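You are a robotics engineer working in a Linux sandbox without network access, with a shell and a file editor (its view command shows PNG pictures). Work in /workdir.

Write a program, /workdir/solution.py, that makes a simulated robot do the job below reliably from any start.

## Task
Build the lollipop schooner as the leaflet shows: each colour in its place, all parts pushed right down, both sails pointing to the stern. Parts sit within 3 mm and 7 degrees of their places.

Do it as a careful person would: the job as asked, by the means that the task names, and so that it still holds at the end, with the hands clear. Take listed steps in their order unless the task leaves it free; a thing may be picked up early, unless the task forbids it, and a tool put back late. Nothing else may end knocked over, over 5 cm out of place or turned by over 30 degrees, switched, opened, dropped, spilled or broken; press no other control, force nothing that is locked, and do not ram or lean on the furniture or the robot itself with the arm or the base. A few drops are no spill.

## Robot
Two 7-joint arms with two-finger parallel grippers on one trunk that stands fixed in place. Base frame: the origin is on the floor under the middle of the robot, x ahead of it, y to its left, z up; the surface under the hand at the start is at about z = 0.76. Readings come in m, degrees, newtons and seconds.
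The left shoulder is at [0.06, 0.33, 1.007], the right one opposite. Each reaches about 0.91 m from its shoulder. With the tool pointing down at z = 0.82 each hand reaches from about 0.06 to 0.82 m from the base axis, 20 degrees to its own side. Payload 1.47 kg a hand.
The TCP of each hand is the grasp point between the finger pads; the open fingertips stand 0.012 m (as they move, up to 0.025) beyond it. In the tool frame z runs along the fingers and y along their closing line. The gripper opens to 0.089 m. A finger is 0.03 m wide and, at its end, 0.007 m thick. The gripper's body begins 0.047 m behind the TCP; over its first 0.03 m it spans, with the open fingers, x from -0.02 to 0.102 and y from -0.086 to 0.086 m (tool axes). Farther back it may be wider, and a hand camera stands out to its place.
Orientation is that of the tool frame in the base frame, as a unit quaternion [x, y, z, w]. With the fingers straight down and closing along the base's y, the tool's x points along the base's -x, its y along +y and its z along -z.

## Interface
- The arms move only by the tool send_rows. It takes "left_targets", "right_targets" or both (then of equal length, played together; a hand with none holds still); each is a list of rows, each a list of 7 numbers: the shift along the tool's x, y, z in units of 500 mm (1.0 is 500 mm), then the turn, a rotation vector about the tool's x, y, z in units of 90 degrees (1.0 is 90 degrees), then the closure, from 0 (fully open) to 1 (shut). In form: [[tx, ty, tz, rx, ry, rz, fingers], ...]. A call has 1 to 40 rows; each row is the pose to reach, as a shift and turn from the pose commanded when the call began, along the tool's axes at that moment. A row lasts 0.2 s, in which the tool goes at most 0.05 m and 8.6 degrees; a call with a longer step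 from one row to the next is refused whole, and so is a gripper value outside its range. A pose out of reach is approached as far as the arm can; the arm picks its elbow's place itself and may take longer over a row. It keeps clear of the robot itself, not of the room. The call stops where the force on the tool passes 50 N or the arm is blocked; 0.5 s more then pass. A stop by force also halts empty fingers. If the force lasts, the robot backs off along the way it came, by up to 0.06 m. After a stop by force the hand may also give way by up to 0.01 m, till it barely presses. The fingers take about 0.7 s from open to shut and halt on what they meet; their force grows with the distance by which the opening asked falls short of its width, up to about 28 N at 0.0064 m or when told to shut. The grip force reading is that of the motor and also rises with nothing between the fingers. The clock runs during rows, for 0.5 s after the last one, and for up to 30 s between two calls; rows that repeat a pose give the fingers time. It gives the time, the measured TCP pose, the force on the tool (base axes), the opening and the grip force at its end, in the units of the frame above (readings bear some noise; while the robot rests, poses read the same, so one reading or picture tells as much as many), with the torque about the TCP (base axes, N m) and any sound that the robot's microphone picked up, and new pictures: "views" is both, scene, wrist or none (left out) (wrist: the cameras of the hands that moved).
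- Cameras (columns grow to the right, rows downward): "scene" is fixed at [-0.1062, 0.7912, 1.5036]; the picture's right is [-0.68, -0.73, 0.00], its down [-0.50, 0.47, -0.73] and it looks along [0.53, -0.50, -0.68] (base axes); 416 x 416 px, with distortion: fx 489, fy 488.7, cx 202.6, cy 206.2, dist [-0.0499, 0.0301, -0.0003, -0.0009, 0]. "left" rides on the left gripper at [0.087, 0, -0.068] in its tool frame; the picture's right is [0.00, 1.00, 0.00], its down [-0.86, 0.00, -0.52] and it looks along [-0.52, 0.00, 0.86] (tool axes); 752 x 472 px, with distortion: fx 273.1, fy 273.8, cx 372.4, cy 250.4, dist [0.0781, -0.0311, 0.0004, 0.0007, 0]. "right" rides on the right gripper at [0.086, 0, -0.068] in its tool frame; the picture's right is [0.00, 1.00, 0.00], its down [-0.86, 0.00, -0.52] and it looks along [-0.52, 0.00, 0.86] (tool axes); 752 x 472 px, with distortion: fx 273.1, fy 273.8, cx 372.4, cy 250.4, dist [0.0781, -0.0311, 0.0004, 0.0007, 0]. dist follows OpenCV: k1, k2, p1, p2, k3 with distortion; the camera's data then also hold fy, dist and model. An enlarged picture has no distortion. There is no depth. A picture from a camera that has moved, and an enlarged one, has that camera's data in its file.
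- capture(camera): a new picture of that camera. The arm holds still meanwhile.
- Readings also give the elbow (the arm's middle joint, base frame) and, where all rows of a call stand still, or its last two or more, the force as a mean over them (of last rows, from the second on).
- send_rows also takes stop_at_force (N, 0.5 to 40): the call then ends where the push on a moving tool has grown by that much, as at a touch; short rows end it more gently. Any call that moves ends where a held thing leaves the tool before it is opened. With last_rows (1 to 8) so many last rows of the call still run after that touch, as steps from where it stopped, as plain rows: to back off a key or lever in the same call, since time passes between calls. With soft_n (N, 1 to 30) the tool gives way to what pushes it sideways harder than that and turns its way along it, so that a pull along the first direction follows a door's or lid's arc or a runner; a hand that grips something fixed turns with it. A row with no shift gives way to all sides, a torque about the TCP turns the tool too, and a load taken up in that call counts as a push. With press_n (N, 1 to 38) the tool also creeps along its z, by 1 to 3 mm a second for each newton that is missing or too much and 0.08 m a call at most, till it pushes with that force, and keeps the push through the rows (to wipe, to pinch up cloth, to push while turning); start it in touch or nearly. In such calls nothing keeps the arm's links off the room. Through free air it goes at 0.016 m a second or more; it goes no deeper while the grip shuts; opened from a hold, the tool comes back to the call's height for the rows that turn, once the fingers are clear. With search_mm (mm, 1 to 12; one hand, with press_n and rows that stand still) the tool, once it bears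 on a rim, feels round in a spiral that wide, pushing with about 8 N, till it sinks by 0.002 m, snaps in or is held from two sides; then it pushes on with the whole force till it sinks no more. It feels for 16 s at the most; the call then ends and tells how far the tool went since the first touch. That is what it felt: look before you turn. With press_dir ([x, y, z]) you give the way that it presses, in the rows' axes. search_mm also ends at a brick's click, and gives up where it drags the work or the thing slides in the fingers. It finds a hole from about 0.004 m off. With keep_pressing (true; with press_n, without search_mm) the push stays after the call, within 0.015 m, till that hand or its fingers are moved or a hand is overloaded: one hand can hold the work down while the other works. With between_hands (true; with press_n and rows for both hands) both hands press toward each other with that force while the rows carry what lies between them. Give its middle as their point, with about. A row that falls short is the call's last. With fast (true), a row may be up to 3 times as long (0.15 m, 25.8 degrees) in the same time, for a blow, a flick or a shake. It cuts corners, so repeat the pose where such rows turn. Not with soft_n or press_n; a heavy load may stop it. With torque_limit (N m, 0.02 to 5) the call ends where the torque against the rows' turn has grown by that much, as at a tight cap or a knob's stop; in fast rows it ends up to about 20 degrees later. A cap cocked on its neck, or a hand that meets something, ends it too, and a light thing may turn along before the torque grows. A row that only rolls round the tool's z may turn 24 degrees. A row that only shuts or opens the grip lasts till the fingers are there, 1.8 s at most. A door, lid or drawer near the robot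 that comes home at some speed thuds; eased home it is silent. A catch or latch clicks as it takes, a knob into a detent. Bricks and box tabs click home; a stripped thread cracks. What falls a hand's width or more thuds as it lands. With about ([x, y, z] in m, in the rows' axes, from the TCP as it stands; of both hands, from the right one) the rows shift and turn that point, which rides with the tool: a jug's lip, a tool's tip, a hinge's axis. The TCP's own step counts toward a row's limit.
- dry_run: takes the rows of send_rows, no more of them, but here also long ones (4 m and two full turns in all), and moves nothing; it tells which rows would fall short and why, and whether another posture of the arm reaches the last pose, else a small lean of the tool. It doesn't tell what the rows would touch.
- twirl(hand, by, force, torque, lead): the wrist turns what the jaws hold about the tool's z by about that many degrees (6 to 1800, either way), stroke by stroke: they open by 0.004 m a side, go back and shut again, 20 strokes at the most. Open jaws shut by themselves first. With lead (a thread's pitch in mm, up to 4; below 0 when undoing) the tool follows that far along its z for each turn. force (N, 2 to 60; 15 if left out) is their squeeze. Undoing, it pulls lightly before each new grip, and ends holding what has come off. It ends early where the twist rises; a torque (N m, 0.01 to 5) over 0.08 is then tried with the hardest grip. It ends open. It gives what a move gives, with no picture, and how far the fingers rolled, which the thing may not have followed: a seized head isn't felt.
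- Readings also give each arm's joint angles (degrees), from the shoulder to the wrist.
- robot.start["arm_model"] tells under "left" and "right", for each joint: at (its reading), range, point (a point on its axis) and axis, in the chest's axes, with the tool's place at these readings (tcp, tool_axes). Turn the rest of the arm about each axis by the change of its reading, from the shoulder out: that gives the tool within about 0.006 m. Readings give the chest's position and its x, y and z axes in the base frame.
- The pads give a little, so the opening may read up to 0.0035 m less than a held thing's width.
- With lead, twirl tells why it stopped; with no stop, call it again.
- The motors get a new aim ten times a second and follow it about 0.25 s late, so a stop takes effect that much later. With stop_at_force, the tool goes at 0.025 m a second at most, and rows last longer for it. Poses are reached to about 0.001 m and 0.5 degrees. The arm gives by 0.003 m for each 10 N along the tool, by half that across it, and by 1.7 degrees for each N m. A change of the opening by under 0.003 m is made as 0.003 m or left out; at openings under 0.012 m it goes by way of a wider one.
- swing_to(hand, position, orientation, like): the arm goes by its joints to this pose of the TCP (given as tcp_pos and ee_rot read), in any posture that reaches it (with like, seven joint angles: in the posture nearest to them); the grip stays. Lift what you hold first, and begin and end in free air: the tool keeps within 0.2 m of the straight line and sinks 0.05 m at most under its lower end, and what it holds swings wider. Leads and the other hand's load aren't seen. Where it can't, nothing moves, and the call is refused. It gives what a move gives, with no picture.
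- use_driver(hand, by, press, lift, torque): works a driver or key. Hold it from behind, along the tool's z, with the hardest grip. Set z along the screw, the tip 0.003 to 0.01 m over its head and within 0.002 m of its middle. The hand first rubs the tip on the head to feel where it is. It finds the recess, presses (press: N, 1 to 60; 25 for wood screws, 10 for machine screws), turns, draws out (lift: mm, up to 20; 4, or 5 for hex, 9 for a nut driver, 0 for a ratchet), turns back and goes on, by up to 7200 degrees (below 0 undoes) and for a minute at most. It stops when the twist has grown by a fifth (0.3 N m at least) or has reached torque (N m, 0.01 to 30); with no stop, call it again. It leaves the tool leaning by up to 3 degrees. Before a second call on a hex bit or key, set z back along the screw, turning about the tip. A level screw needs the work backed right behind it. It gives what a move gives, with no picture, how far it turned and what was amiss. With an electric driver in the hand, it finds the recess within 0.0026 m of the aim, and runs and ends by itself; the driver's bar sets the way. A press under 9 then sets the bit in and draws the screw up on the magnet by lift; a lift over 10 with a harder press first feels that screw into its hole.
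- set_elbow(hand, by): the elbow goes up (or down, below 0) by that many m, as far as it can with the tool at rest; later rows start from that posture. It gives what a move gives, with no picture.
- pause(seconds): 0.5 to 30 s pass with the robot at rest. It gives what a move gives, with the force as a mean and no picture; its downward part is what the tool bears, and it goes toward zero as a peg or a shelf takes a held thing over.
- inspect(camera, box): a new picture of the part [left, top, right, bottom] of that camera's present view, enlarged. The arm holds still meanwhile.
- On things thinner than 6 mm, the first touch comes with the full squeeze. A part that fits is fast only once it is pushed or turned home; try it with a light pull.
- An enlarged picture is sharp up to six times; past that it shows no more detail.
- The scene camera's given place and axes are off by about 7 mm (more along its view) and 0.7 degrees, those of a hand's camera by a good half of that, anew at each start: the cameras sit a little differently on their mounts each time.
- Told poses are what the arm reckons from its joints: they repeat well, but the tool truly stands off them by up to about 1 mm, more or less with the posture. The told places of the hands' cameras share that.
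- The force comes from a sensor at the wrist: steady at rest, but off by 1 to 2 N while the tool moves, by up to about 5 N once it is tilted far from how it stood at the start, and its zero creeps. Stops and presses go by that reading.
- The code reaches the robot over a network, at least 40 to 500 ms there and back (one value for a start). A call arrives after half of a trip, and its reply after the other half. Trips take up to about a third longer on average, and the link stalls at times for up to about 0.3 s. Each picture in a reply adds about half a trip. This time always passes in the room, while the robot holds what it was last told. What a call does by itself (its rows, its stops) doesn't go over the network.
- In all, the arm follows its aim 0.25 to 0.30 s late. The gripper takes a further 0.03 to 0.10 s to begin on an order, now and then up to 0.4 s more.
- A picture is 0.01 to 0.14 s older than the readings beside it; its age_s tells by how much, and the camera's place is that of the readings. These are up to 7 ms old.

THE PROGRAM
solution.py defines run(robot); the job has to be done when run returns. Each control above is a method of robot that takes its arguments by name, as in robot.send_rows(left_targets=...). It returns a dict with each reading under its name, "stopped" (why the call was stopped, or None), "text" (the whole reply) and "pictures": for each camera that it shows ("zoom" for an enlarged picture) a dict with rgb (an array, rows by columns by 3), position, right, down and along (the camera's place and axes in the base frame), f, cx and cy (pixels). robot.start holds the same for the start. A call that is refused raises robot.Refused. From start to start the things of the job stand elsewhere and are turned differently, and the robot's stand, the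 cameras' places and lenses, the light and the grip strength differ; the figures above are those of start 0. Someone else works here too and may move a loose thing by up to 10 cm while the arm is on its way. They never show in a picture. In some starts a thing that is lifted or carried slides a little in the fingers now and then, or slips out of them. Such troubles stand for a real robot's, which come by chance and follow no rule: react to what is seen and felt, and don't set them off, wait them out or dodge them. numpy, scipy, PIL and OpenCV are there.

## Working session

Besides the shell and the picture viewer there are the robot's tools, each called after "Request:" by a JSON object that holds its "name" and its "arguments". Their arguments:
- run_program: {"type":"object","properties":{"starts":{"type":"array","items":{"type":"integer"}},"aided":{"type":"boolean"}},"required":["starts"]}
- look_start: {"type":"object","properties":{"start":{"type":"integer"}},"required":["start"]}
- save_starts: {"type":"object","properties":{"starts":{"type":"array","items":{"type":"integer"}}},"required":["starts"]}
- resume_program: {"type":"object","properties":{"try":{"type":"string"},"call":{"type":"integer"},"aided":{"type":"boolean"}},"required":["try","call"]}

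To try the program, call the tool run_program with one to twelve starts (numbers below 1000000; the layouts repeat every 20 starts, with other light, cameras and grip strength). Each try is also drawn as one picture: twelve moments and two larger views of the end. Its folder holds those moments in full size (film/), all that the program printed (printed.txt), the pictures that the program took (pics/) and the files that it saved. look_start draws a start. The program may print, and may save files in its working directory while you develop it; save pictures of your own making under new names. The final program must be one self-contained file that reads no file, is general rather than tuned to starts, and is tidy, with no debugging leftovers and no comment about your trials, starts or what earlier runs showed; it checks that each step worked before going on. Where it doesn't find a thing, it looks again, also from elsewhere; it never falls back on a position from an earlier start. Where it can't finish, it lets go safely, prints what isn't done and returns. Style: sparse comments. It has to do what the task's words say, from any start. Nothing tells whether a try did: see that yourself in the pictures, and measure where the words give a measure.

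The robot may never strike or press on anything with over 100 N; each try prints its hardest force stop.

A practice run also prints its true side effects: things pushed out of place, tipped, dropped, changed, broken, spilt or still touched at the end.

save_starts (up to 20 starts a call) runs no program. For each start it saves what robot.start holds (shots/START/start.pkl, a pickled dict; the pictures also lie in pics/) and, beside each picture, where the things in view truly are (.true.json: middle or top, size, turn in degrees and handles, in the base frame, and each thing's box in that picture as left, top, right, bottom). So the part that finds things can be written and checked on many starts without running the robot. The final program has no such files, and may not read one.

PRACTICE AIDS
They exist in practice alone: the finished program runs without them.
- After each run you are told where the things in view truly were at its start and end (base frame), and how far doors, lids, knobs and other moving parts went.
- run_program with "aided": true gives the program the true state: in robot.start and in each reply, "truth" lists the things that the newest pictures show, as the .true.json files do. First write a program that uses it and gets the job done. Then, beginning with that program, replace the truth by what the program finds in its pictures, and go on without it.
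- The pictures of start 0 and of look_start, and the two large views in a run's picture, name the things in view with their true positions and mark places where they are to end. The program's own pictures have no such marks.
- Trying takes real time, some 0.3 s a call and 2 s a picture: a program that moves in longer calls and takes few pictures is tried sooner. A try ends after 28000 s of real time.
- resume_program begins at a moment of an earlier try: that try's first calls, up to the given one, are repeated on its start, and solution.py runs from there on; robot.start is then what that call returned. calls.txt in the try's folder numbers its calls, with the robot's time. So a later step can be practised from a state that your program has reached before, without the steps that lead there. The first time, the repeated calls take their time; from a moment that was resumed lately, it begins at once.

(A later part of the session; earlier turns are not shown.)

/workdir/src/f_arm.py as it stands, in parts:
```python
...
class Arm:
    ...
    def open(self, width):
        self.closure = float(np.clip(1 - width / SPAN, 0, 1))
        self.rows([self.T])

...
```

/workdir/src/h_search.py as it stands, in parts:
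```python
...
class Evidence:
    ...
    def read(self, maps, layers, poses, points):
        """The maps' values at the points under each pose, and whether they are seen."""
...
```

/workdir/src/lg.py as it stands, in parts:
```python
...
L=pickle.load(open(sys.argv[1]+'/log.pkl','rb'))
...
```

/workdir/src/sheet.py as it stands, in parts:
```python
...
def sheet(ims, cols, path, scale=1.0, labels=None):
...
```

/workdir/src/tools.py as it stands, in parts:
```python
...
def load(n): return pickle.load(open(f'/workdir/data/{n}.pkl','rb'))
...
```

```bash
cd /workdir; cat src/f_arm.py src/h_search.py
```

```text
# ---------------------------------------------------------------- arms

SPAN = 0.0888
LINK_RADII = np.array([0.085, 0.08, 0.08, 0.09, 0.065, 0.06, 0.06, 0.06, 0.07, 0.055])
MARGIN = 0.012


class Arm:
    def __init__(self, robot, side, room):
        self.robot, self.side, self.room = robot, side, room
        start = robot.start
        self.chain = Chain(start['arm_model'][side], pose(start['chest position'], np.transpose(start['chest axes'])))
        self.other = self.load = self.grip = None
        self.read(start)
        self.closure = float(np.clip(1 - self.width / SPAN, 0, 1))
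        self.lens = start['pictures'][side]
        self.told_mount = self.mount = inv(self.T) @ camera_pose(self.lens)
        self.balance = np.ones(3, np.float32)

    def read(self, reply, expected=None):
        told = pose(reply[self.side + '_tcp_pos'], Rotation.from_quat(reply[self.side + '_ee_rot']).as_matrix())
        as_expected = expected is not None and np.less(gap(told, expected), (1.5 * MM, 0.4)).all()
        self.T = expected if as_expected else told
        self.q = np.radians(reply[self.side + '_joint angles'])
        self.width = reply[self.side + '_gripper_width']
        self.force = np.array(reply[self.side + '_ft_force'])
        self.carry()

    def carry(self):
        if self.load:
            self.load.T = self.T @ self.grip

    def hold(self, thing):
        self.load, self.grip = thing, thing and inv(self.T) @ thing.T

    # -------- what is in the way

    def links(self, points, axes):
        """Centres of the balls that cover the arm."""
        shoulder, upper, wrist = points[:, 1], points[:, 2], points[:, 5]
        forearm = [wrist - d * axes[:, 4] for d in (0.32, 0.24, 0.16, 0.08)]
        return np.stack([shoulder, (shoulder + upper) / 2, upper, points[:, 3], *forearm, wrist, points[:, 6]], 1)

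    def hand(self, T=None, width=None):
        width = self.width if width is None else width
        return Thing('hand', self.T if T is None else T, hand_shape(round(max(width, 0), 4)))

    def body(self, q=None, width=None):
        T, points, axes = self.chain.forward(self.q if q is None else q)
        balls = [Thing('arm', pose(c), ball_shape(r)) for c, r in zip(self.links(points, axes)[0], LINK_RADII)]
        return balls + [self.hand(None if q is None else T[0], width)]

    def link_clearance(self, q, things):
        centres = self.links(*self.chain.forward(q)[1:])[:, 2:]
        gaps = [self.room.ground(centres)] + [t.distance(centres, 0.12) for t in things]
        return (np.min(gaps, 0) - LINK_RADII[2:]).min(1)

    def obstacles(self):
        return [t for t in self.room.things if t is not self.load] + self.other.body()

    def clearance(self, q, things):
        T = self.chain.forward(q)[0]
        gaps = [self.room.clearance(self.hand().shape, T, things), self.link_clearance(q, things)]
        if self.load:
            gaps.append(self.room.clearance(self.load.shape, T @ self.grip, things))
        return np.min(gaps, 0)

    def posture(self, T, things, through=(), near=None):
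        """A posture at T from which the poses `through` can be reached in straight lines, and its cost."""
        Q, cost = self.chain.postures(T)
        if near is not None:
            cost = cost + ((Q - near) ** 2) @ [0.12, 0.1, 0.12, 0.1, 0.12, 0.1, 0.03]
        order = np.argsort(cost)[:24:2]
        if len(order):
            Q, cost = Q[order], cost[order]
            room = self.link_clearance(Q, things)
            for target in through:
                ends, ok = self.chain.track(np.tile(target, (len(Q), 1, 1)), Q)
                cost = cost + np.where(ok, np.maximum(0, self.chain.strain(ends) - self.chain.strain(Q)), np.inf)
                room = np.minimum(room, self.link_clearance(ends, things))
            cost = np.where(room > MARGIN + 3 * MM, cost, np.inf)
            if np.isfinite(cost.min()):
                return Q[cost.argmin()], cost.min()
        return None, np.inf

    def passable(self, a, b, things, over_table):
        T = self.chain.forward(np.linspace(a, b, 9))[0]
        if over_table and T[:, 0, 3].min() < min(self.room.front + 0.04, T[0, 0, 3] - 0.01, T[-1, 0, 3] - 0.01):
            return False
        length = norm(np.diff(apply(T, [[0, 0, 0.12], [0.11, 0, -0.08], [0, 0, -0.25]]), axis=0), axis=2).max(1).sum()
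        share = np.linspace(0, 1, int(length / 0.015) + 2)
        gaps = self.clearance(a + share[:, None] * (b - a), things)
        need = np.minimum(0.8 * gaps[0] + 0.15 * share * length, 0.8 * gaps[-1] + 0.15 * (1 - share) * length)
        return (gaps >= np.minimum(MARGIN, need)).all()

    def route(self, goal):
        things = self.obstacles()
        ends = np.array([self.q, (self.q + goal) / 2, goal])
        poses = self.chain.forward(ends)[0]
        for trial in range(50):
            over_table = bool(self.load) and trial < 25
            vias = []
            if trial % 25:
                size = 0.05 + 0.008 * (trial % 25)
                lifts = size * (Z + 0.3 * RNG.normal(size=(3, 3)))
                lifts[1, :2] += RNG.uniform(0, 1) * ((poses[0, :2, 3] + poses[2, :2, 3]) / 2 - poses[1, :2, 3])
                vias = self.chain.track(np.array([shifted(T, d) for T, d in zip(poses, lifts)]), ends)[0]
                vias = list(vias[[[1], [0, 2], [0, 1, 2]][trial % 3]])
                if not np.isfinite(self.chain.strain(np.array(vias))).all() or self.clearance(vias, things).min() < MARGIN:
                    continue
            path = [self.q] + vias + [goal]
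            if all(self.passable(a, b, things, over_table) for a, b in zip(path, path[1:])):
                return path[1:]
        return None

    # -------- moves

    def rows(self, poses, **options):
        """Sends the poses as rows; returns why the call was stopped, if it was."""
        steps = [inv(self.T) @ T for T in poses]
        rows = [[*(D[:3, 3] / 0.5).tolist(), *(rotvec(D[:3, :3]) * 2 / np.pi).tolist(), self.closure] for D in steps]
        reply = self.robot.send_rows(**{self.side + '_targets': rows}, **options)
        self.read(reply, None if reply['stopped'] or 'press_n' in options else poses[-1])
        return reply['stopped']

    def line(self, T, step=0.02, **options):
        shift, degrees = gap(self.T, T)
        count = int(max(shift / step, degrees / 6)) + 1
        poses = [blend(self.T, T, k / count) for k in range(1, count + 1)] + [T]
        for k in range(0, len(poses), 40):
            stopped = self.rows(poses[k:k + 40], **options)
            if stopped:
                return stopped
        return None

    def open(self, width):
        self.closure = float(np.clip(1 - width / SPAN, 0, 1))
        self.rows([self.T])

    def swing(self, q, splits=0):
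        """Goes straight through joint space, in pieces that the robot will not take a detour for."""
        poses = self.chain.forward(np.linspace(self.q, q, 15))[0]
        T, track = poses[-1], poses[:, :3, 3]
        plain = (np.abs(q - self.q).max() < (1.0 if self.load else 2.2)
                 and track[:, 2].min() > min(track[0, 2], track[-1, 2]) - 0.035
                 and norm(track - np.linspace(track[0], track[-1], 15), axis=1).max() < 0.15)
        if plain:
            try:
                reply = self.robot.swing_to(hand=self.side, position=T[:3, 3].tolist(), like=np.degrees(q).tolist(),
                                            orientation=Rotation.from_matrix(T[:3, :3]).as_quat().tolist())
            except self.robot.Refused:
                splits += 1
            else:
                self.read(reply)
                if reply['stopped']:
                    raise Trouble(f'the {self.side} arm was stopped on its way')
                return
        if splits > 3:
            raise Trouble(f'the {self.side} arm found no way')
        self.swing((self.q + q) / 2, splits)
        self.swing(q, splits)

    def travel(self, q):
        path = None
        if self.clearance([q], self.other.body())[0] >= MARGIN:
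            path = self.route(q)
        if path is None:
            self.other.park()
            path = self.route(q)
        if path is None:
            raise Trouble(f'no clear way for the {self.side} arm')
        for via in path:
            self.swing(via)

    def park(self):
        sign = np.sign(self.chain.shoulder[1])
        places = [frame([0.36, sign * y, self.room.table + 0.36], -Z, level(a)) for y in (0.62, 0.5) for a in range(0, 360, 60)]
        options = [self.posture(T, self.obstacles(), near=self.q) for T in places]
        for q, cost in sorted((o for o in options if o[0] is not None), key=lambda o: o[1])[:3]:
            path = self.route(q)
            if path is not None:
                for via in path:
                    self.swing(via)
                return
        raise Trouble(f'the {self.side} arm cannot get out of the way')

    # -------- pictures

    def camera(self, T=None):
        T = self.T if T is None else T
        return Camera(self.lens, T @ self.mount, [self.hand(T)] + self.other.body())

    def picture(self, points=None):
        """The whole view, or the part of it that holds the points."""
        if points is None:
            picture = self.robot.capture(camera=self.side)['pictures'][self.side]
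        else:
            size, local = self.camera().size, apply(inv(self.T @ self.mount), points)
            local = np.clip(local / np.maximum(local[:, 2:], 1e-3), -1.4, 1.4)
            uv = np.clip(cv2.projectPoints(local, 0 * Z, 0 * Z, *lens_of(self.lens))[0][:, 0], 0, size)
            half = size / 2 * np.clip(((np.ptp(uv, axis=0) + 12) / size).max(), 1 / 6, 1)
            middle = np.clip((uv.min(0) + uv.max(0)) / 2, half, size - half)
            window = np.r_[middle - half, middle + half].astype(int).tolist()
            picture = self.robot.inspect(camera=self.side, box=window)['pictures']['zoom']
        self.T = camera_pose(picture) @ inv(self.told_mount)
        self.carry()
        return View(picture, self.T @ self.mount, [self.hand()] + self.other.body(), self)

    def look_at(self, points, distances, penalty, hiders=None):
        """Brings the camera to where it sees the points; `penalty` rates directions from them to the camera."""
        target, things = points.mean(0), self.obstacles()
        hiders = self.room.things if hiders is None else hiders

        def hidden(T):
            return 8 * (1 - self.camera(T).sees(points, hiders).mean())

        options = []
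        for rise, bearing in itertools.product((20, 32, 45, 58, 72), range(0, 360, 24)):
            way = level(bearing, rise)
            cost = penalty(way)
            for roll, aim in itertools.product(range(0, 360, 45), (-4, 18)) if cost < 6 else []:
                C = frame(target, -way, -Z) @ turn(Z, roll) @ turn(X, -aim)
                for k, distance in enumerate(distances):
                    T = shifted(C, way * distance) @ inv(self.mount)
                    stretch = norm(T[:3, 3] - 0.25 * T[:3, 2] - self.chain.shoulder)
                    lean = (angle(T[:3, 2], -Z) / 60) ** 2
                    if 0.25 < stretch < 0.66 and lean < 2:
                        options.append((cost + 0.4 * k + lean + 2 * norm(T[:3, 3] - self.T[:3, 3]), T))
        options.sort(key=lambda o: o[0])
        away = self.camera().eye - target
        best, lowest = None, np.inf
        if 0.8 * min(distances) < norm(away) < 1.1 * max(distances):
            lowest = penalty(unit(away)) + hidden(self.T)
        shape = self.hand().shape
        for k in range(0, len(options), 60):
            batch = [o for o in options[k:k + 60] if o[0] < lowest]
            if not batch:
                break
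            for (cost, T), room in zip(batch, self.room.clearance(shape, np.array([T for _, T in batch]), things, 0.03)):
                if room > 0.025 and cost < lowest and (cost := cost + hidden(T)) < lowest:
                    q, strain = self.posture(T, things, near=self.q)
                    if cost + 0.5 * strain < lowest:
                        best, lowest = q, cost + 0.5 * strain
            if k >= 240 and lowest < 8:
                break
        if best is not None:
            self.travel(best)
        return lowest


# ---------------------------------------------------------------- finding parts

KEY_COLOURS = {'rudder': RED, 'cabin': BROWN, 'lifebuoy': RED, 'mast': BROWN, 'red lollipop': RED, 'teal lollipop': TEAL,
               'white sail': WHITE, 'red sail': RED, 'blue pennant': BLUE, 'yellow pennant': YELLOW}
MATCH = 2.8


class Evidence:
    """What a view says for or against each colour, over and above the things known so far."""

    def __init__(self, view, room, things, corners):
        self.view = view
        uv, depth = view.project(corners)
        low, high = np.clip([uv.min(0), uv.max(0)], [[0, 0], [8, 8]], [view.size - 9, view.size - 1])
        step = max(1.0, 0.5 * MM * view.f[0] / depth.mean())
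        self.shape = ((high - low)[::-1] / step / 2).astype(int).clip(2) * 2
        self.per_mm = view.f[0] * MM / max(depth.mean(), 0.05) / step
        uv = low + step * np.indices(self.shape)[::-1].transpose(1, 2, 0)
        self.K = np.vstack([np.column_stack([np.diag(view.f), view.centre - low]) / step + 0.5 * np.outer([1, 1], Z), Z])
        self.chance = COLOURS[view.cells(sample(cv2.GaussianBlur(view.rgb, (0, 0), 0.4 * step), uv))]
        self.rays = view.rays(uv[::2, ::2] + step / 2)
        self.far = (room.table - view.eye[2]) / np.minimum(self.rays[:, 2], -1e-3)
        spot = view.eye + self.rays * self.far[:, None]
        self.colour = np.where((room.depth(spot) > -0.004) | (spot[:, 0] < room.front), ANY, CLOTH)
        self.add(list(things) + view.hands)

    def add(self, things):
        def spread_out(values):
            return values.reshape(self.shape // 2).repeat(2, 0).repeat(2, 1)

        for thing in things:
            thing.cast(self.view.eye, self.rays, self.far, self.colour)
        self.depth = spread_out(self.far * (self.rays @ self.view.T[:3, 2])).astype(np.float32)
        colour = spread_out(self.colour)
        expected = np.take_along_axis(self.chance, colour[..., None], 2)[..., 0]
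        self.against = np.log(0.06 + 0.95 * np.where(colour == ANY, 0.4, expected))

    def maps(self, colours, blur):
        maps = [np.log(0.03 + 0.95 * self.chance[..., c]) - self.against for c in colours]
        maps = np.array([cv2.GaussianBlur(m, (0, 0), blur * self.per_mm) for m in maps], np.float32)
        return maps

    def read(self, maps, layers, poses, points):
        """The maps' values at the points under each pose, and whether they are seen."""
        M = (self.K @ (inv(self.view.T) @ poses)[:, :3]).astype(np.float32)
        x, y, z = (M[:, :, :3] @ points.T.astype(np.float32) + M[:, :, 3:]).transpose(1, 0, 2)
        z = np.maximum(z, 0.01)
        x, y = x / z, y / z
        seen = (x >= 0) & (y >= 0) & (x < self.shape[1]) & (y < self.shape[0])
        pixel = (y.astype(np.int32) * self.shape[1] + x.astype(np.int32)) * seen
        seen &= z < self.depth.ravel()[pixel] + 2 * MM
        return maps.ravel()[pixel + layers * self.depth.size] * seen, seen


@functools.cache
def samples(kind):
    """Surface points for scoring, the area each stands for, and likely orientations."""
    shape = SHAPES[kind]
    skin = shape.skin[shape.skin[:, 6] != ANY]
    turns = Rotation.random(20000, 1).as_matrix()
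    height = -((shape.corners[::3] - skin[:, :3].mean(0)) @ turns[:, 2].T).min(0)
    odds = np.exp(-(height - height.min()) / (0.1 * shape.radius))
    upright = Rotation.from_rotvec(RNG.uniform(0, 2 * np.pi, (600, 1)) * Z).as_matrix()
    turns = np.concatenate([turns[RNG.choice(len(turns), 1800, p=odds / odds.sum())], turns[:600], upright])
    return RNG.permutation(skin), len(skin) * (shape.grain / MM) ** 2, turns


class Search:
    """Looks for parts round a place, by trying poses against the colours in several views."""

    def __init__(self, room, views, centre, radius, known):
        self.room, self.known = room, list(known)
        self.low = np.r_[centre[:2] - radius, room.table]
        self.high = np.r_[centre[:2] + radius, room.table + 0.12]
        corners = np.array(box(*zip(self.low - [0.04, 0.04, 0], self.high + [0.04, 0.04, 0.1])))
        self.evidence = [Evidence(view, room, known, corners) for view in views]
        self.base = Relief(room, known, centre, radius + 0.1)
        self.kept = {}

    def scorer(self, kind, blur, count):
        """A function that gives, for poses, the evidence (summed over square millimetres) and the area seen."""
        skin, area, _ = samples(kind)
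        skin, middle = skin[:count], SHAPES[kind].middle
        colours, layers = np.unique(skin[:, 6].astype(int), return_inverse=True)
        maps = [e.maps(colours, blur) + 0.4 * blur for e in self.evidence]

        def score(poses):
            total, visible = np.zeros(len(poses)), np.zeros(len(poses))
            for e, m in zip(self.evidence, maps):
                way = np.einsum('nij,ni->nj', poses[:, :3, :3], unit(e.view.eye - apply(poses, [middle])[:, 0]))
                facing = np.maximum(way.astype(np.float32) @ skin[:, 3:6].T.astype(np.float32), 0)
                values, seen = e.read(m, layers, poses, skin[:, :3])
                total += (facing * values).sum(1)
                visible += (facing * seen).sum(1)
            over = self.base.height_over(apply(poses, skin[:60, :3]))
            sunk = np.clip(-over / MM - 1 - blur, 0, 10).mean(1)
            aloft = np.clip(over.min(1) / MM - 4 - blur, 0, 20) / 20
            total -= len(skin) * len(maps) * (0.5 * sunk + 0.15 * aloft)
            return total * area / len(skin), visible * area / len(skin)

        return score

    def guesses(self, kind, count):
        skin, _, turns = samples(kind)
        cell = 0.006 if self.high[0] - self.low[0] > 0.25 else 0.004
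        voxels = np.mgrid[tuple(slice(a + 0.004, b, cell) for a, b in zip(self.low, self.high))].reshape(3, -1).T
        heat = sum(e.read(e.maps([KEY_COLOURS[kind]], 1.5), 0, np.eye(4)[None], voxels)[0][0] for e in self.evidence)
        odds = np.maximum(heat - 0.4 * max(heat.max(), 0), 0).astype(float) ** 3 + 1e-12
        spots = voxels[RNG.choice(len(voxels), count, p=odds / odds.sum())]
        anchors = RNG.choice(skin[skin[:, 6] == KEY_COLOURS[kind]], count)
        poses = np.tile(np.eye(4), (count, 1, 1))
        poses[:, :3, :3] = RNG.choice(turns, count)
        poses[:, :3, 3] = spots - np.einsum('nij,nj->ni', poses[:, :3, :3], anchors[:, :3] - 2 * MM * anchors[:, 3:6])
        seats = [t.T @ pose(np.array(p) * MM) @ turn(Z, a) for t in self.known for name, p in SEATS.get(t.kind, [])
                 if name in kind for a in range(0, 360, 10)]
        return np.concatenate([poses, np.reshape(seats, (-1, 4, 4))])

    def best(self, kind, poses):
        """Improves the poses step by step; gives the best as a thing with its score and quality."""
        shape = SHAPES[kind]
        centre = samples(kind)[0][:, :3].mean(0)
        probes = centre + shape.half * np.eye(3)[[2] if shape.round else [0, 1, 2]]
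        for blur, count, stages in ((2.5, 50, [(90, 3.5), (45, 2.5)]), (1.2, 110, [(25, 2), (14, 1.3), (8, 1)]),
                                    (0.5, 300, [(4, 0.8), (2, 0.5), (1, 0.3)])):
            score = self.scorer(kind, blur, count)
            for keep, size in stages:
                order = np.argsort(-score(poses)[0])[:40 * keep]
                marks, chosen = apply(poses[order], np.vstack([centre, probes])).reshape(len(order), -1), []
                free = np.ones(len(order), bool)
                while free.any() and len(chosen) < keep:
                    chosen.append(free.argmax())
                    free &= norm(marks - marks[chosen[-1]], axis=1) > 3 * size * MM
                poses = poses[order[chosen]]
                tries = 24 if keep > 10 else 60
                steps = RNG.normal(size=(len(poses) * tries, 6)) * size * MM * RNG.uniform(0.3, 1.3, (len(poses) * tries, 1))
                steps[::tries] = 0
                steps[:, 3:] /= 0.4 * norm(shape.half * (1 - np.eye(3)), axis=1)
                D = np.tile(np.eye(4), (len(steps), 1, 1))
                D[:, :3, :3] = Rotation.from_rotvec(steps[:, 3:]).as_matrix()
                D[:, :3, 3] = steps[:, :3] + centre - D[:, :3, :3] @ centre
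                poses = poses.repeat(tries, 0) @ D
        total, visible = score(poses)
        k = total.argmax()
        thing = Thing(kind, poses[k])
        thing.score = total[k] - 0.2 * visible[k]
        thing.quality = thing.score / MATCH / max(visible[k], 0.3 * samples(kind)[1])
        return thing

    def find(self, kinds, hints=()):
        """As many of the listed parts as the views show."""
        missing, found, misses = list(kinds), [], []
        while missing:
            options = []
            for kind in sorted(set(missing)):
                former = [t.T for t in hints if t.kind == kind]
                options.append(self.best(kind, np.concatenate([self.guesses(kind, 5000), np.reshape(former, (-1, 4, 4))])))
            options.sort(key=lambda t: -t.score)
            hints, taken = list(hints) + options, []
            for k, thing in enumerate(options):
                if thing.quality < 0.25:
                    misses.append(thing.kind)
                    if misses.count(thing.kind) > 1 and not taken:
                        missing = [kind for kind in missing if kind != thing.kind]
                elif all(clearance(thing.shape, thing.T[None], [t])[0] > 0.006 for t in taken):
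                    taken.append(thing)
                    missing.remove(thing.kind)
            for e in self.evidence:
                e.add(taken)
            found += taken
        return found
```

```bash
cd /workdir; for f in tools det label mock dev_collect cal lg sheet; do echo "#### $f"; cat src/$f.py; done; ls data; cat shots/0/pics/*scene*.true.json | head -80
```

```text
#### tools
from scipy.optimize import least_squares
import pickle,sys,glob,json,time,os
sys.path.insert(0,'/workdir/src')
from sheet import *
for f in sorted(glob.glob('/workdir/src/[a-y]_*.py')): exec(compile(open(f).read(),f,'exec'))
np.set_printoptions(precision=2,suppress=True,linewidth=200)
def overlay(view,things,scene=None,zoom=1,count=2000,crop=None):
    im=np.clip(view.rgb,0,255).astype('uint8'); im=cv2.resize(im,None,fx=zoom,fy=zoom,interpolation=cv2.INTER_CUBIC) if zoom!=1 else im.copy()
    U=[]
    for t in things:
        P,n,c=outline(t,view,scene if scene is not None else things,count)
        if not len(P): continue
        uv=(view.project(apply(t.T,P))[0]+0.5)*zoom-0.5; U.append(uv)
        for u in np.round(uv).astype(int): im[max(u[1]-(zoom>2),0):u[1]+1,max(u[0]-(zoom>2),0):u[0]+1]=(0,255,0)
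    if crop and U:
        U=np.vstack(U); c=(U.min(0)+U.max(0))/2; return cv2.getRectSubPix(im,crop,(float(round(c[0]))+.5,float(round(c[1]))+.5))
    return im
def wire(im,view,thing,zoom=1,col=(255,0,255)):
    for p in thing.shape.pieces:
        E=p.edges(0.002); E=E[(E[:,6:9]*E[:,9:]).sum(1)<0.6]
        uv=(view.project(apply(thing.T,E[:,:3]))[0]+0.5)*zoom-0.5
        for u in np.round(uv).astype(int):
            if 0<=u[0]<im.shape[1] and 0<=u[1]<im.shape[0]: im[u[1],u[0]]=col
    return im
NAMES={'boat hull':'hull','red rudder':'rudder','white cabin':'cabin','small lifebuoy':'lifebuoy'}
MOUNT0=frame([0.0864,0,-0.0682],[-0.517,0,0.856],[-0.856,0,-0.517])
def load(n): return pickle.load(open(f'/workdir/data/{n}.pkl','rb'))
class FArm:
    def __init__(s,side,m): s.side=side; s.mount=s.told=m; s.balance=np.ones(3,'float32')
def views_of(D,mounts=None):
    arms={}
    for l in D['log']:
        a=arms.setdefault(l['side'],FArm(l['side'],l['mount']))
        if mounts: a.mount=mounts[l['side']]
    V=[]
    for l in D['log']:
        a=arms[l['side']]; v=View(l['pic'],l['T']@a.mount,[Thing('hand',l['T'],hand_shape(round(l['w'],4)))],a); v.name=l['name']; v.l=l; V.append(v)
    return arms,V
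def truth_of(D):
    T={}
    for l in D['log']:
        for t in l['truth']:
            if not any(norm(np.subtract(u['centre'],t['centre']))<0.005 for u in T.get(t['name'],[])): T.setdefault(t['name'],[]).append(t)
    for k,v in D['truth'].items(): T.setdefault(k,v)
    return T
def fixtures(T):
    h=T['boat hull'][0]; out=[Thing('hull',pose(h['centre'][:2]+[0.81])@turn(Z,h['yaw'])@pose([-0.025,0,0]))]
    for k in ('lollipop board','rigging board'):
        b=T[k][0]; out.append(Thing(k,pose(b['centre'][:2]+[0.769])@turn(Z,b['yaw']+90)))
    return out
def cal_views(n):
    C=pickle.load(open('/workdir/data/cal.pkl','rb'))[n]
    D=load(n); arms,V=views_of(D,C['mounts'])
    for v in V: v.T=C['V'].get((v.name,v.arm.side),v.T)
    T=truth_of(D); F=fixtures(T)
    for f,t in zip(F,C['F']): f.T=t
    return V,F,T
#### det
exec(open('/workdir/src/tools.py').read())
LOL=['rudder','cabin','lifebuoy']+['red lollipop','teal lollipop']*2; RIG=['mast','mast','white sail','red sail','blue pennant','yellow pennant']
def setup(n):
    V,F,T=cal_views(n); room=Room(); room.things=list(F); V=[v for v in V if v.name[:3] not in ('fin','lea')]
    room.front=max(front_edge(V[:2],0.76),min(apply(f.T,f.shape.corners)[:,0].min() for f in F[1:])-0.04)
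    for a in {v.arm for v in V}: balance_colours(a,V,F)
    map_clutter(room,V)
    return V,F,{NAMES.get(k,k):v for k,v in T.items()},room
def err(t,T):
    u=min(T.get(t.kind,[dict(centre=[0,0,0],tilt=0)]),key=lambda u:norm(t.middle-u['centre']))
    return norm(t.middle-u['centre'])*1e3, angle(t.T[:3,2],Z)-u['tilt']
if __name__=='__main__':
  for n in map(int,sys.argv[1:]):
    V,F,T,room=setup(n); t0=time.time(); s=f'{n}'; out=[]
    for b,kinds,pre in ((F[1],LOL,'lol'),(F[2],RIG,'rig')):
        W=[v for v in V if v.name[:3]==pre]
        found=Search(room,W,b.T[:3,3],0.25,F).find(kinds)
        fit({t:spread(2,6) for t in found},W,F,(3,2,1.5))
        for t in found:
            e,a=err(t,T); s+=f' {t.kind[:2]+t.kind.split()[-1][0]} {t.quality*100:.0f}/{t.support*10:.0f}'+(f'({e:.0f},{a:.0f})' if e>2.5 or abs(a)>6 else ''); kinds=list(kinds); kinds.remove(t.kind)
        if kinds: s+=f' MISSING {kinds}'
        out+=found
    print(s,round(time.time()-t0),flush=True)
    pickle.dump([(t.kind,t.T,err(t,T)) for t in out],open(f'/workdir/data/det{n}.pkl','wb'))
#### label
# true poses of all parts per layout -> data/true{n}.pkl
exec(open('/workdir/src/det.py').read().split("if __name__")[0])
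def at(kind,c,R): return Thing(kind,shifted(R,np.array(c)-apply(R,SHAPES[kind].middle)))
for n in map(int,sys.argv[1:]):
    V,F,T,room=setup(n); out=[]; s=f'{n}'
    for b,kinds,pre in ((F[1],LOL,'lol'),(F[2],RIG,'rig')):
        W=[v for v in V if v.name[:3]==pre]; S=Search(room,W,b.T[:3,3],0.28,F); got=[]
        for k in dict.fromkeys(kinds):
            if len(T.get(k,[]))!=kinds.count(k): s+=f' COUNT {k}'
            for u in T.get(k,[]):
                if u['tilt']<3: t=at(k,u['centre'],turn(Z,u['yaw']))
                if u['tilt']>=3 or k=='lifebuoy':
                    R=Rotation.random(40000).as_matrix(); R=R[np.abs(angle(R[:,:,2],Z)-u['tilt'])<3]
                    if k=='lifebuoy' and u['tilt']<3: R=np.array([turn(Z,a)[:3,:3] for a in range(0,90,5)])
                    P=np.array([at(k,u['centre'],pose(R=r)).T for r in R]); t=Thing(k,P[S.scorer(k,0.8,300)(P)[0].argmax()])
                got.append(t)
        fit({t:spread(1,3) for t in got},W,F,(3,2,1.5))
        for t in got:
            e,a=err(t,T); s+=f' {t.kind[:2]+t.kind.split()[-1][0]} {t.support:.1f}'+(f'({e:.0f},{a:.0f})' if e>2.5 or abs(a)>4 else '')
            if t.kind=='lifebuoy' and T[t.kind][0]['tilt']==0: s+=f'[{(heading(t.T[:3,0])-T[t.kind][0]["yaw"])%90:.0f}]'
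        out+=got
    print(s,flush=True); pickle.dump([(t.kind,t.T) for t in out],open(f'/workdir/data/true{n}.pkl','wb'))
#### mock
class Mock:
    class Refused(Exception): pass
    def __init__(s,n):
        s.start=S=pickle.load(open(f'/workdir/shots/{n}/start.pkl','rb')); S['truth']=[]
        for c in ('scene','left','right'): S['truth']+=json.load(open(f'/workdir/shots/{n}/pics/000_{c}.true.json'))['things']
        s.ch={k:Chain(S['arm_model'][k],pose(S['chest position'],np.array(S['chest axes']).T)) for k in ('left','right')}
        s.q={k:np.radians(S[k+'_joint angles']) for k in s.ch}; s.w={k:0.0888 for k in s.ch}; s.t=0; s.n=0; s.pics=0
    def T(s,k): return s.ch[k].forward(s.q[k])[0][0]
    def reply(s):
        r=dict(stopped=None,text='',time=s.t); s.n+=1
        for k in s.ch:
            T=s.T(k); r.update({k+'_tcp_pos':T[:3,3],k+'_ee_rot':Rotation.from_matrix(T[:3,:3]).as_quat(),k+'_joint angles':np.degrees(s.q[k]),k+'_gripper_width':s.w[k],k+'_ft_force':[0,0,0]})
        return r
    def swing_to(s,hand,position,orientation,like): s.t+=0.8+np.abs(np.radians(like)-s.q[hand]).max(); s.q[hand]=np.radians(like); return s.reply()
    def send_rows(s,left_targets=None,right_targets=None,**kw):
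        k,rows=('left',left_targets) if left_targets else ('right',right_targets); T0=s.T(k); assert len(rows)<=40
        for r in rows[len(rows)%3::3]+rows[-1:]:
            s.q[k]=s.ch[k].track((T0@twist(np.r_[np.array(r[:3])*0.5,np.array(r[3:6])*np.pi/2]))[None],s.q[k][None])[0][0]
        s.w[k]=0.0888*(1-r[6]); s.t+=0.5+0.2*len(rows); return s.reply()
    def capture(s,camera):
        p=dict(s.start['pictures'][camera]); C=s.T(camera)@MOUNT0; s.pics+=1
        p.update(position=C[:3,3],right=C[:3,0],down=C[:3,1],along=C[:3,2]); return dict(pictures={camera:p,'zoom':p},truth=s.start['truth'])
    def inspect(s,camera,box): return s.capture(camera)
#### dev_collect


import pickle, time
LOG=[]
def shot(arm,name,points=None):
    robot=arm.robot; got={}
    class Spy:
        def __getattr__(s,k):
            def f(**kw):
                r=getattr(robot,k)(**kw); got.update(r); return r
            return f
    arm.robot=Spy(); v=arm.picture(points); arm.robot=robot
    LOG.append(dict(name=name,side=arm.side,pic=list(got['pictures'].values())[0],T=arm.T,mount=arm.told_mount,w=arm.width,q=arm.q,oq=arm.other.q,ow=arm.other.width,truth=got.get('truth')))
    return got.get('truth')
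def run(robot):
    t0=time.time()
    room=Room(); L,R=Arm(robot,'left',room),Arm(robot,'right',room); L.other,R.other=R,L
    seen=list(robot.start['truth'])
    for a in (L,R): a.closure=1-0.014/SPAN; a.line(shifted(a.T,Z*(room.table+0.38-a.T[2,3])),0.045)
    for a,y in ((L,0.42),(R,-0.08)):
        a.travel(a.posture(frame([0.43,y,room.table+0.40],-Z,Y),a.obstacles(),near=a.q)[0])
    for a in (L,R): seen+=shot(a,'over')
    T={}
    for t in seen:
        if not any(u['name']==t['name'] and norm(np.subtract(u['centre'],t['centre']))<0.005 for u in T.get(t['name'],[])): T.setdefault(t['name'],[]).append(t)
    m=max(T['mast'],key=lambda t:t['centre'][1])
    T.setdefault('rigging board',[dict(centre=[m['centre'][0]+0.07,m['centre'][1]-0.02,0.78],yaw=m['yaw'],guess=1)])
    b=T['rigging board'][0]['centre']; T.setdefault('lollipop board',[dict(centre=[b[0],b[1]-0.63,0.78],yaw=-90,guess=1)])
    T.setdefault('schooner leaflet',[dict(centre=[max(T[k][0]['centre'][0] for k in ('lollipop board','rigging board'))+0.26,b[1]-0.335,0.893])])
    h=T['boat hull'][0]; hull=Thing('hull',pose(h['centre'][:2]+[0.81])@turn(Z,h['yaw'])@pose([-0.025,0,0])); room.things.append(hull)
    B={}
    for k in ('lollipop board','rigging board'):
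        b=T[k][0]; B[k]=Thing(k,pose(b['centre'][:2]+[0.769])@turn(Z,b['yaw']+90)); room.things.append(B[k])
        room.things.append(Thing('x',B[k].T,Shape([Piece(box((-140,140),(-150,150),(0,100 if k[0]=='l' else 195)),ANY)],30)))
    foot=T['schooner leaflet'][0]['centre'][0]-0.0965
    room.inside=np.minimum((CORNER[0]+CELL*np.arange(GRID[0])-foot)[:,None]*np.ones(GRID[1]),0.3)
    hid=[t for t in room.things if t.kind!='x']
    for a,k in ((R,'lollipop board'),(L,'rigging board')):
        pts=apply(B[k].T,np.array(box((-110,110),(-125,125),(45,)))*MM)
        for i,(bearing,rise) in enumerate([(180,58),(72,58),(288,58),(0,72)]):
            c=a.look_at(pts,(0.29,0.34,0.4),lambda w:(angle(w,level(bearing,rise))/20)**2,hid); shot(a,f'{k[:3]}{i}')
        pts=apply(hull.T,np.array(box((-124,174),(-50,50),(0,)))*MM)
        for i,(bearing,rise) in enumerate([(240 if a is R else 120,50),(180,72)]):
            c=a.look_at(pts,(0.27,0.33,0.4),lambda w:(angle(w,level(bearing,rise))/20)**2,hid); shot(a,f'hull{i}',pts)
        for w in (0.07,0.03):
            a.open(w); shot(a,f'fing{w}',apply(a.T,np.array(box((-16,16),(-w*500-14,w*500+14),(-15,26)))*MM))
        if a is R:
            a.open(0.014); c=np.array(T['schooner leaflet'][0]['centre']); pts=c+np.array([[x,y,z] for x,z in ((-0.09,-0.12),(0.09,0.13)) for y in (-0.16,0.16)])
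            a.look_at(pts,(0.36,0.42,0.5),lambda w:(angle(w,level(180,45))/20)**2,[]); shot(a,'leaf',pts)
            a.park()
    pickle.dump(dict(log=LOG,truth=T,start={k:v for k,v in robot.start.items() if k!='pictures'}),open('log.pkl','wb'))
    print('real',round(time.time()-t0),'cpu',round(time.process_time()))
#### cal
exec(open('/workdir/src/tools.py').read())
out={}; S=[]; M=[]
for n in range(20,40):
    D=load(n); T=truth_of(D); arms,V=views_of(D); F=fixtures(T); F0=[f.T for f in F]
    V=[v for v in V if v.name[:3] not in ('fin','lea')]
    fit({f:spread([2,2,0.2],[0.05,0.05,0.5]) for f in F},V,F,(14,9,5,3,2,1.5),{a:spread(5,0.4) for a in arms.values()})
    for a in arms.values(): d=inv(a.told)@a.mount; M.append(np.r_[d[:3,3]*1e3,np.degrees(rotvec(d[:3,:3]))])
    sl=np.array([np.r_[(v.T[:3,3]-(v.l['T']@v.arm.mount)[:3,3])*1e3] for v in V])
    S.append(np.r_[[f.support for f in F],sl.std(),np.concatenate([(inv(a)@f.T)[:2,3]*1e3 for a,f in zip(F0,F)])])
    out[n]=dict(mounts={k:a.mount for k,a in arms.items()},F=[f.T for f in F],V={(v.name,v.arm.side):v.T for v in V})
print(np.mean(S,0),np.std(S,0)); print(np.mean(M,0),np.std(M,0))
pickle.dump(out,open('/workdir/data/cal.pkl','wb'))
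#### lg
import sys,pickle
sys.path.insert(0,'/workdir/src')
from sheet import *
L=pickle.load(open(sys.argv[1]+'/log.pkl','rb'))
if isinstance(L,dict): L=L['log']
if len(sys.argv)>4: L=[l for l in L if any(l['name'].startswith(p) for p in sys.argv[4:])]
sheet([l['pic']['rgb'] for l in L],int(sys.argv[2]),'/workdir/v/a.jpg',float(sys.argv[3]),[l['name'] for l in L])
#### sheet
import cv2, numpy as np
def sheet(ims, cols, path, scale=1.0, labels=None):
    ims=[cv2.resize(i,None,fx=scale,fy=scale,interpolation=cv2.INTER_AREA) if scale!=1 else i.copy() for i in ims]
    h=max(i.shape[0] for i in ims); w=max(i.shape[1] for i in ims)
    W=np.zeros((h*((len(ims)+cols-1)//cols),w*cols,3),np.uint8)
    for k,i in enumerate(ims):
        if i.ndim==2: i=np.dstack([i]*3)
        i=np.ascontiguousarray(i)
        if labels: cv2.putText(i,str(labels[k]),(3,14),0,0.5,(0,0,0),3);cv2.putText(i,str(labels[k]),(3,14),0,0.5,(0,255,0),1)
        W[h*(k//cols):h*(k//cols)+i.shape[0],w*(k%cols):w*(k%cols)+i.shape[1]]=i
    cv2.imwrite(path,W[...,::-1],[cv2.IMWRITE_JPEG_QUALITY,92,cv2.IMWRITE_JPEG_SAMPLING_FACTOR,cv2.IMWRITE_JPEG_SAMPLING_FACTOR_444])
20.pkl
21.pkl
22.pkl
23.pkl
24.pkl
25.pkl
26.pkl
27.pkl
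28.pkl
29.pkl
30.pkl
31.pkl
32.pkl
33.pkl
34.pkl
35.pkl
36.pkl
37.pkl
38.pkl
39.pkl
cal.pkl
det20.pkl
det21.pkl
det22.pkl
det23.pkl
det24.pkl
det25.pkl
det26.pkl
det27.pkl
det28.pkl
det29.pkl
det30.pkl
det31.pkl
det32.pkl
det33.pkl
det34.pkl
det35.pkl
det36.pkl
det37.pkl
det38.pkl
det39.pkl
pix.npy
true20.pkl
true21.pkl
true22.pkl
true23.pkl
true24.pkl
true25.pkl
true26.pkl
true27.pkl
true28.pkl
true29.pkl
true30.pkl
true31.pkl
true32.pkl
true33.pkl
true34.pkl
true35.pkl
true36.pkl
true37.pkl
true38.pkl
true39.pkl
{"time_s": 0.0, "things": [{"name": "boat hull", "centre": [0.454, 0.245, 0.789], "size": [0.298, 0.1, 0.059], "yaw": 10.0, "tilt": 0, "foot_top_z": [0.76, 0.819], "box": [161, 170, 282, 245]}, {"name": "mast", "centre": [0.381, 0.524, 0.867], "size": [0.016, 0.016, 0.188], "yaw": -88.0, "tilt": 0, "foot_top_z": [0.773, 0.961], "box": [118, 228, 136, 295]}, {"name": "red sail", "centre": [0.529, 0.442, 0.817], "size": [0.081, 0.018, 0.098], "yaw": -88.0, "tilt": 1, "foot_top_z": [0.768, 0.867], "box": [106, 197, 138, 247]}, {"name": "yellow pennant", "centre": [0.411, 0.579, 0.779], "size": [0.047, 0.014, 0.021], "yaw": -171.0, "tilt": 0, "foot_top_z": [0.769, 0.79], "box": [90, 298, 109, 315]}, {"name": "mast", "centre": [0.383, 0.449, 0.867], "size": [0.016, 0.016, 0.188], "yaw": -88.0, "tilt": 0, "foot_top_z": [0.773, 0.961], "box": [154, 205, 167, 273]}, {"name": "white sail", "centre": [0.463, 0.449, 0.817], "size": [0.101, 0.018, 0.098], "yaw": -88.0, "tilt": 1, "foot_top_z": [0.767, 0.867], "box": [118, 213, 157, 269]}, {"name": "blue pennant", "centre": [0.332, 0.611, 0.779], "size": [0.047, 0.014, 0.021], "yaw": -73.0, "tilt": 0, "foot_top_z": [0.769, 0.79], "box": [101, 329, 120, 354]}, {"name": "red lollipop", "centre": [0.502, 0.009, 0.782], "size":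 [0.027, 0.026, 0.078], "yaw": -16.0, "tilt": 90, "foot_top_z": [0.769, 0.795], "box": [255, 143, 282, 157]}, {"name": "teal lollipop", "centre": [0.484, -0.072, 0.778], "size": [0.027, 0.026, 0.078], "yaw": -14.0, "tilt": 80, "foot_top_z": [0.758, 0.797], "box": [282, 132, 307, 149]}, {"name": "teal lollipop", "centre": [0.494, -0.095, 0.778], "size": [0.027, 0.026, 0.078], "yaw": 170.0, "tilt": 80, "foot_top_z": [0.753, 0.803], "box": [287, 126, 309, 145]}, {"name": "red lollipop", "centre": [0.528, -0.125, 0.811], "size": [0.027, 0.026, 0.078], "yaw": -89.0, "tilt": 0, "foot_top_z": [0.772, 0.85], "box": [291, 103, 302, 122]}, {"name": "white cabin", "centre": [0.425, 0.023, 0.786], "size": [0.054, 0.042, 0.035], "yaw": 24.0, "tilt": 0, "foot_top_z": [0.769, 0.804], "box": [276, 156, 303, 178]}, {"name": "small lifebuoy", "centre": [0.456, -0.139, 0.775], "size": [0.04, 0.038, 0.012], "yaw": 69.0, "tilt": 0, "foot_top_z": [0.769, 0.781], "box": [311, 132, 327, 143]}, {"name": "red rudder", "centre": [0.401, -0.076, 0.775], "size": [0.054, 0.014, 0.054], "yaw": -105.0, "tilt": 84, "foot_top_z": [0.765, 0.785], "box": [306, 152, 337, 165]}, {"name": "lollipop board", "centre": [0.453, -0.096, 0.785], "size": [0.27, 0.24, 0.051], "yaw": -89.0, "tilt": 0, "foot_top_z": [0.76, 0.811], "box": [240, 107, 368, 195]}, {"name": "rigging board", "centre": [0.452, 0.507, 0.782], "size": [0.27, 0.24, 0.045], "yaw": -88.0, "tilt": 0, "foot_top_z": [0.76, 0.805], "box": [27, 213, 211, 359]}]}
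```

```bash
cd /workdir; export OMP_NUM_THREADS=1 OPENBLAS_NUM_THREADS=1; python3 src/lg.py <(echo) 2>/dev/null; cat > /tmp/v1.py <<'E'
exec(open('/workdir/src/tools.py').read())
D=load(22); L=[l for l in D['log'] if l['name'][:3] in ('ove','lol','rig')]
sheet([l['pic']['rgb'] for l in L[:2]+L[2:4]+L[6:8]],2,'/workdir/v/a.jpg',1.0,[l['name'] for l in L[:2]+L[2:4]+L[6:8]])
E
python3 /tmp/v1.py; (python3 src/det.py 20 21 22 23 24 25 26 27 28 29 > /tmp/d1.txt &  python3 src/det.py 30 31 32 33 34 35 36 37 38 39 > /tmp/d2.txt; wait); cat /tmp/d1.txt /tmp/d2.txt
```

```text
20 cac 57/8 rur 84/8 lil 63/7 tel 75/7 rel 66/8 tel 73/8 rel 80/8 whs 65/8 mam 55/8 res 52/7 blp 58/7(3,151) yep 66/5(19,80) mam 55/8 5
21 rur 83/7 cac 57/7 lil 72/8 rel 81/8 tel 80/8 rel 80/8 tel 79/8 whs 68/8(3,-0) mam 58/8 res 45/7 yep 61/6(14,83) blp 55/8(2,177) mam 67/8 5
22 cac 60/8 rur 87/8 lil 66/7 rel 77/8 tel 77/8 tel 78/8 rel 76/8 whs 69/8 mam 55/8 res 57/8 blp 63/6(19,100) yep 59/5(21,70) mam 59/8 5
23 cac 65/7 rur 87/8 lil 73/7 tel 83/8 rel 83/8 rel 71/8 tel 81/9 whs 63/7 mam 59/8 res 52/7 yep 72/8 blp 55/5(17,88) mam 67/7 5
24 cac 68/8 rur 81/8 lil 66/8 rel 74/8 tel 81/9 tel 82/8 rel 66/8 whs 62/7 mam 57/8 res 45/7 yep 78/6(20,95) blp 65/8(1,176) mam 60/8 5
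25 cac 63/7 rur 85/8 lil 69/7 rel 82/8 tel 70/8 rel 81/8 tel 76/9 whs 56/8 res 57/8 mam 52/8 blp 49/8 yep 68/8 mam 56/8 4
26 cac 66/8 rur 84/7 lil 76/7(1,178) rel 84/8 tel 83/8 tel 77/8 rel 83/8 whs 64/7(3,0) res 50/7(3,0) mam 57/8 yep 73/5(18,97) blp 60/6(18,91) mam 56/6(7,1) 5
27 cac 60/8 rur 86/8 lil 73/7(1,178) tel 70/8 rel 76/8 tel 75/8 rel 77/8 whs 66/7 res 55/7 mam 55/8 blp 81/7(1,177) yep 52/6(20,101) mam 51/8 5
28 cac 70/8 rur 37/3(4,9) lil 72/7 rel 79/9 tel 80/8 tel 80/9 rel 80/8 res 60/8 mam 69/8 yep 60/5(17,87) blp 27/8(2,171) mam 64/8(3,0) MISSING ['white sail'] 5
29 cac 65/7 rur 86/8 lil 66/7 tel 80/8 rel 82/7 tel 86/8 rel 32/8 whs 64/7 res 57/7 mam 62/8 blp 62/8(1,176) yep 63/5(19,69) mam 64/8 4
30 cac 58/7 rur 55/3(2,18) lil 67/7 tel 81/8 rel 63/8 tel 78/8 rel 46/8 whs 66/8 mam 65/8 res 53/8 yep 53/7(1,160) blp 51/5(22,71) mam 59/8 5
31 cac 55/7 rur 86/7 lil 67/8 tel 80/8 rel 76/8 rel 70/8 tel 85/8 mam 56/8 res 50/7 yep 54/5(4,87) blp 56/5(18,85) mam 53/8 MISSING ['white sail'] 5
32 cac 61/8 rur 79/7 rel 77/8 tel 78/8 lil 68/7 tel 74/7 rel 83/8 whs 55/8 res 56/8 mam 39/8 yep 47/7(1,176) blp 33/5(19,100) mam 44/8 5
33 cac 66/8 rur 60/4(2,11) lil 70/8 tel 78/8 rel 75/8 tel 81/8 rel 82/8 whs 40/7 mam 67/8 res 44/7 yep 51/6(3,94) blp 42/2(306,80) mam 65/8 5
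34 cac 63/7 rur 65/5(4,10) rel 81/9(3,-1) tel 75/8 lil 48/7 rel 72/8 tel 77/8 whs 52/8 res 51/8 mam 64/8 yep 50/5(3,109) blp 51/5(18,82) mam 58/8 5
35 cac 59/6 rur 87/6 lil 70/8 tel 67/8 rel 80/8 tel 51/8 rel 68/8 whs 64/8 mam 66/8 res 51/7 yep 70/6(3,140) blp 35/5(7,69) mam 70/7 4
36 cac 55/7 rur 86/7 tel 77/8 rel 82/8 lil 75/7 rel 83/8 tel 85/8 whs 60/8 res 53/8 mam 46/8 blp 55/5(20,70) yep 38/8(1,6) mam 52/8 4
37 cac 62/7 rur 81/8 lil 74/7 tel 82/8 rel 82/8 rel 84/8 tel 83/8 whs 48/4(41,123) res 45/7(3,0) mam 56/8 yep 64/6(3,120) blp 48/5(4,130) mam 52/7 5
38 cac 33/8 rur 56/7 lil 75/7(2,178) rel 85/8 tel 80/8 rel 81/7 tel 81/8 whs 62/8(3,-0) mam 59/8 res 47/7(3,0) yep 27/6(5,79) blp 47/5(22,99) mam 63/8 4
39 cac 67/8 rur 75/8 tel 82/8 lil 79/8(2,178) rel 76/9 tel 79/9 rel 76/8 whs 59/7 res 57/7 mam 46/8 yep 61/6(3,133) blp 54/4(19,93) mam 56/8 4
```

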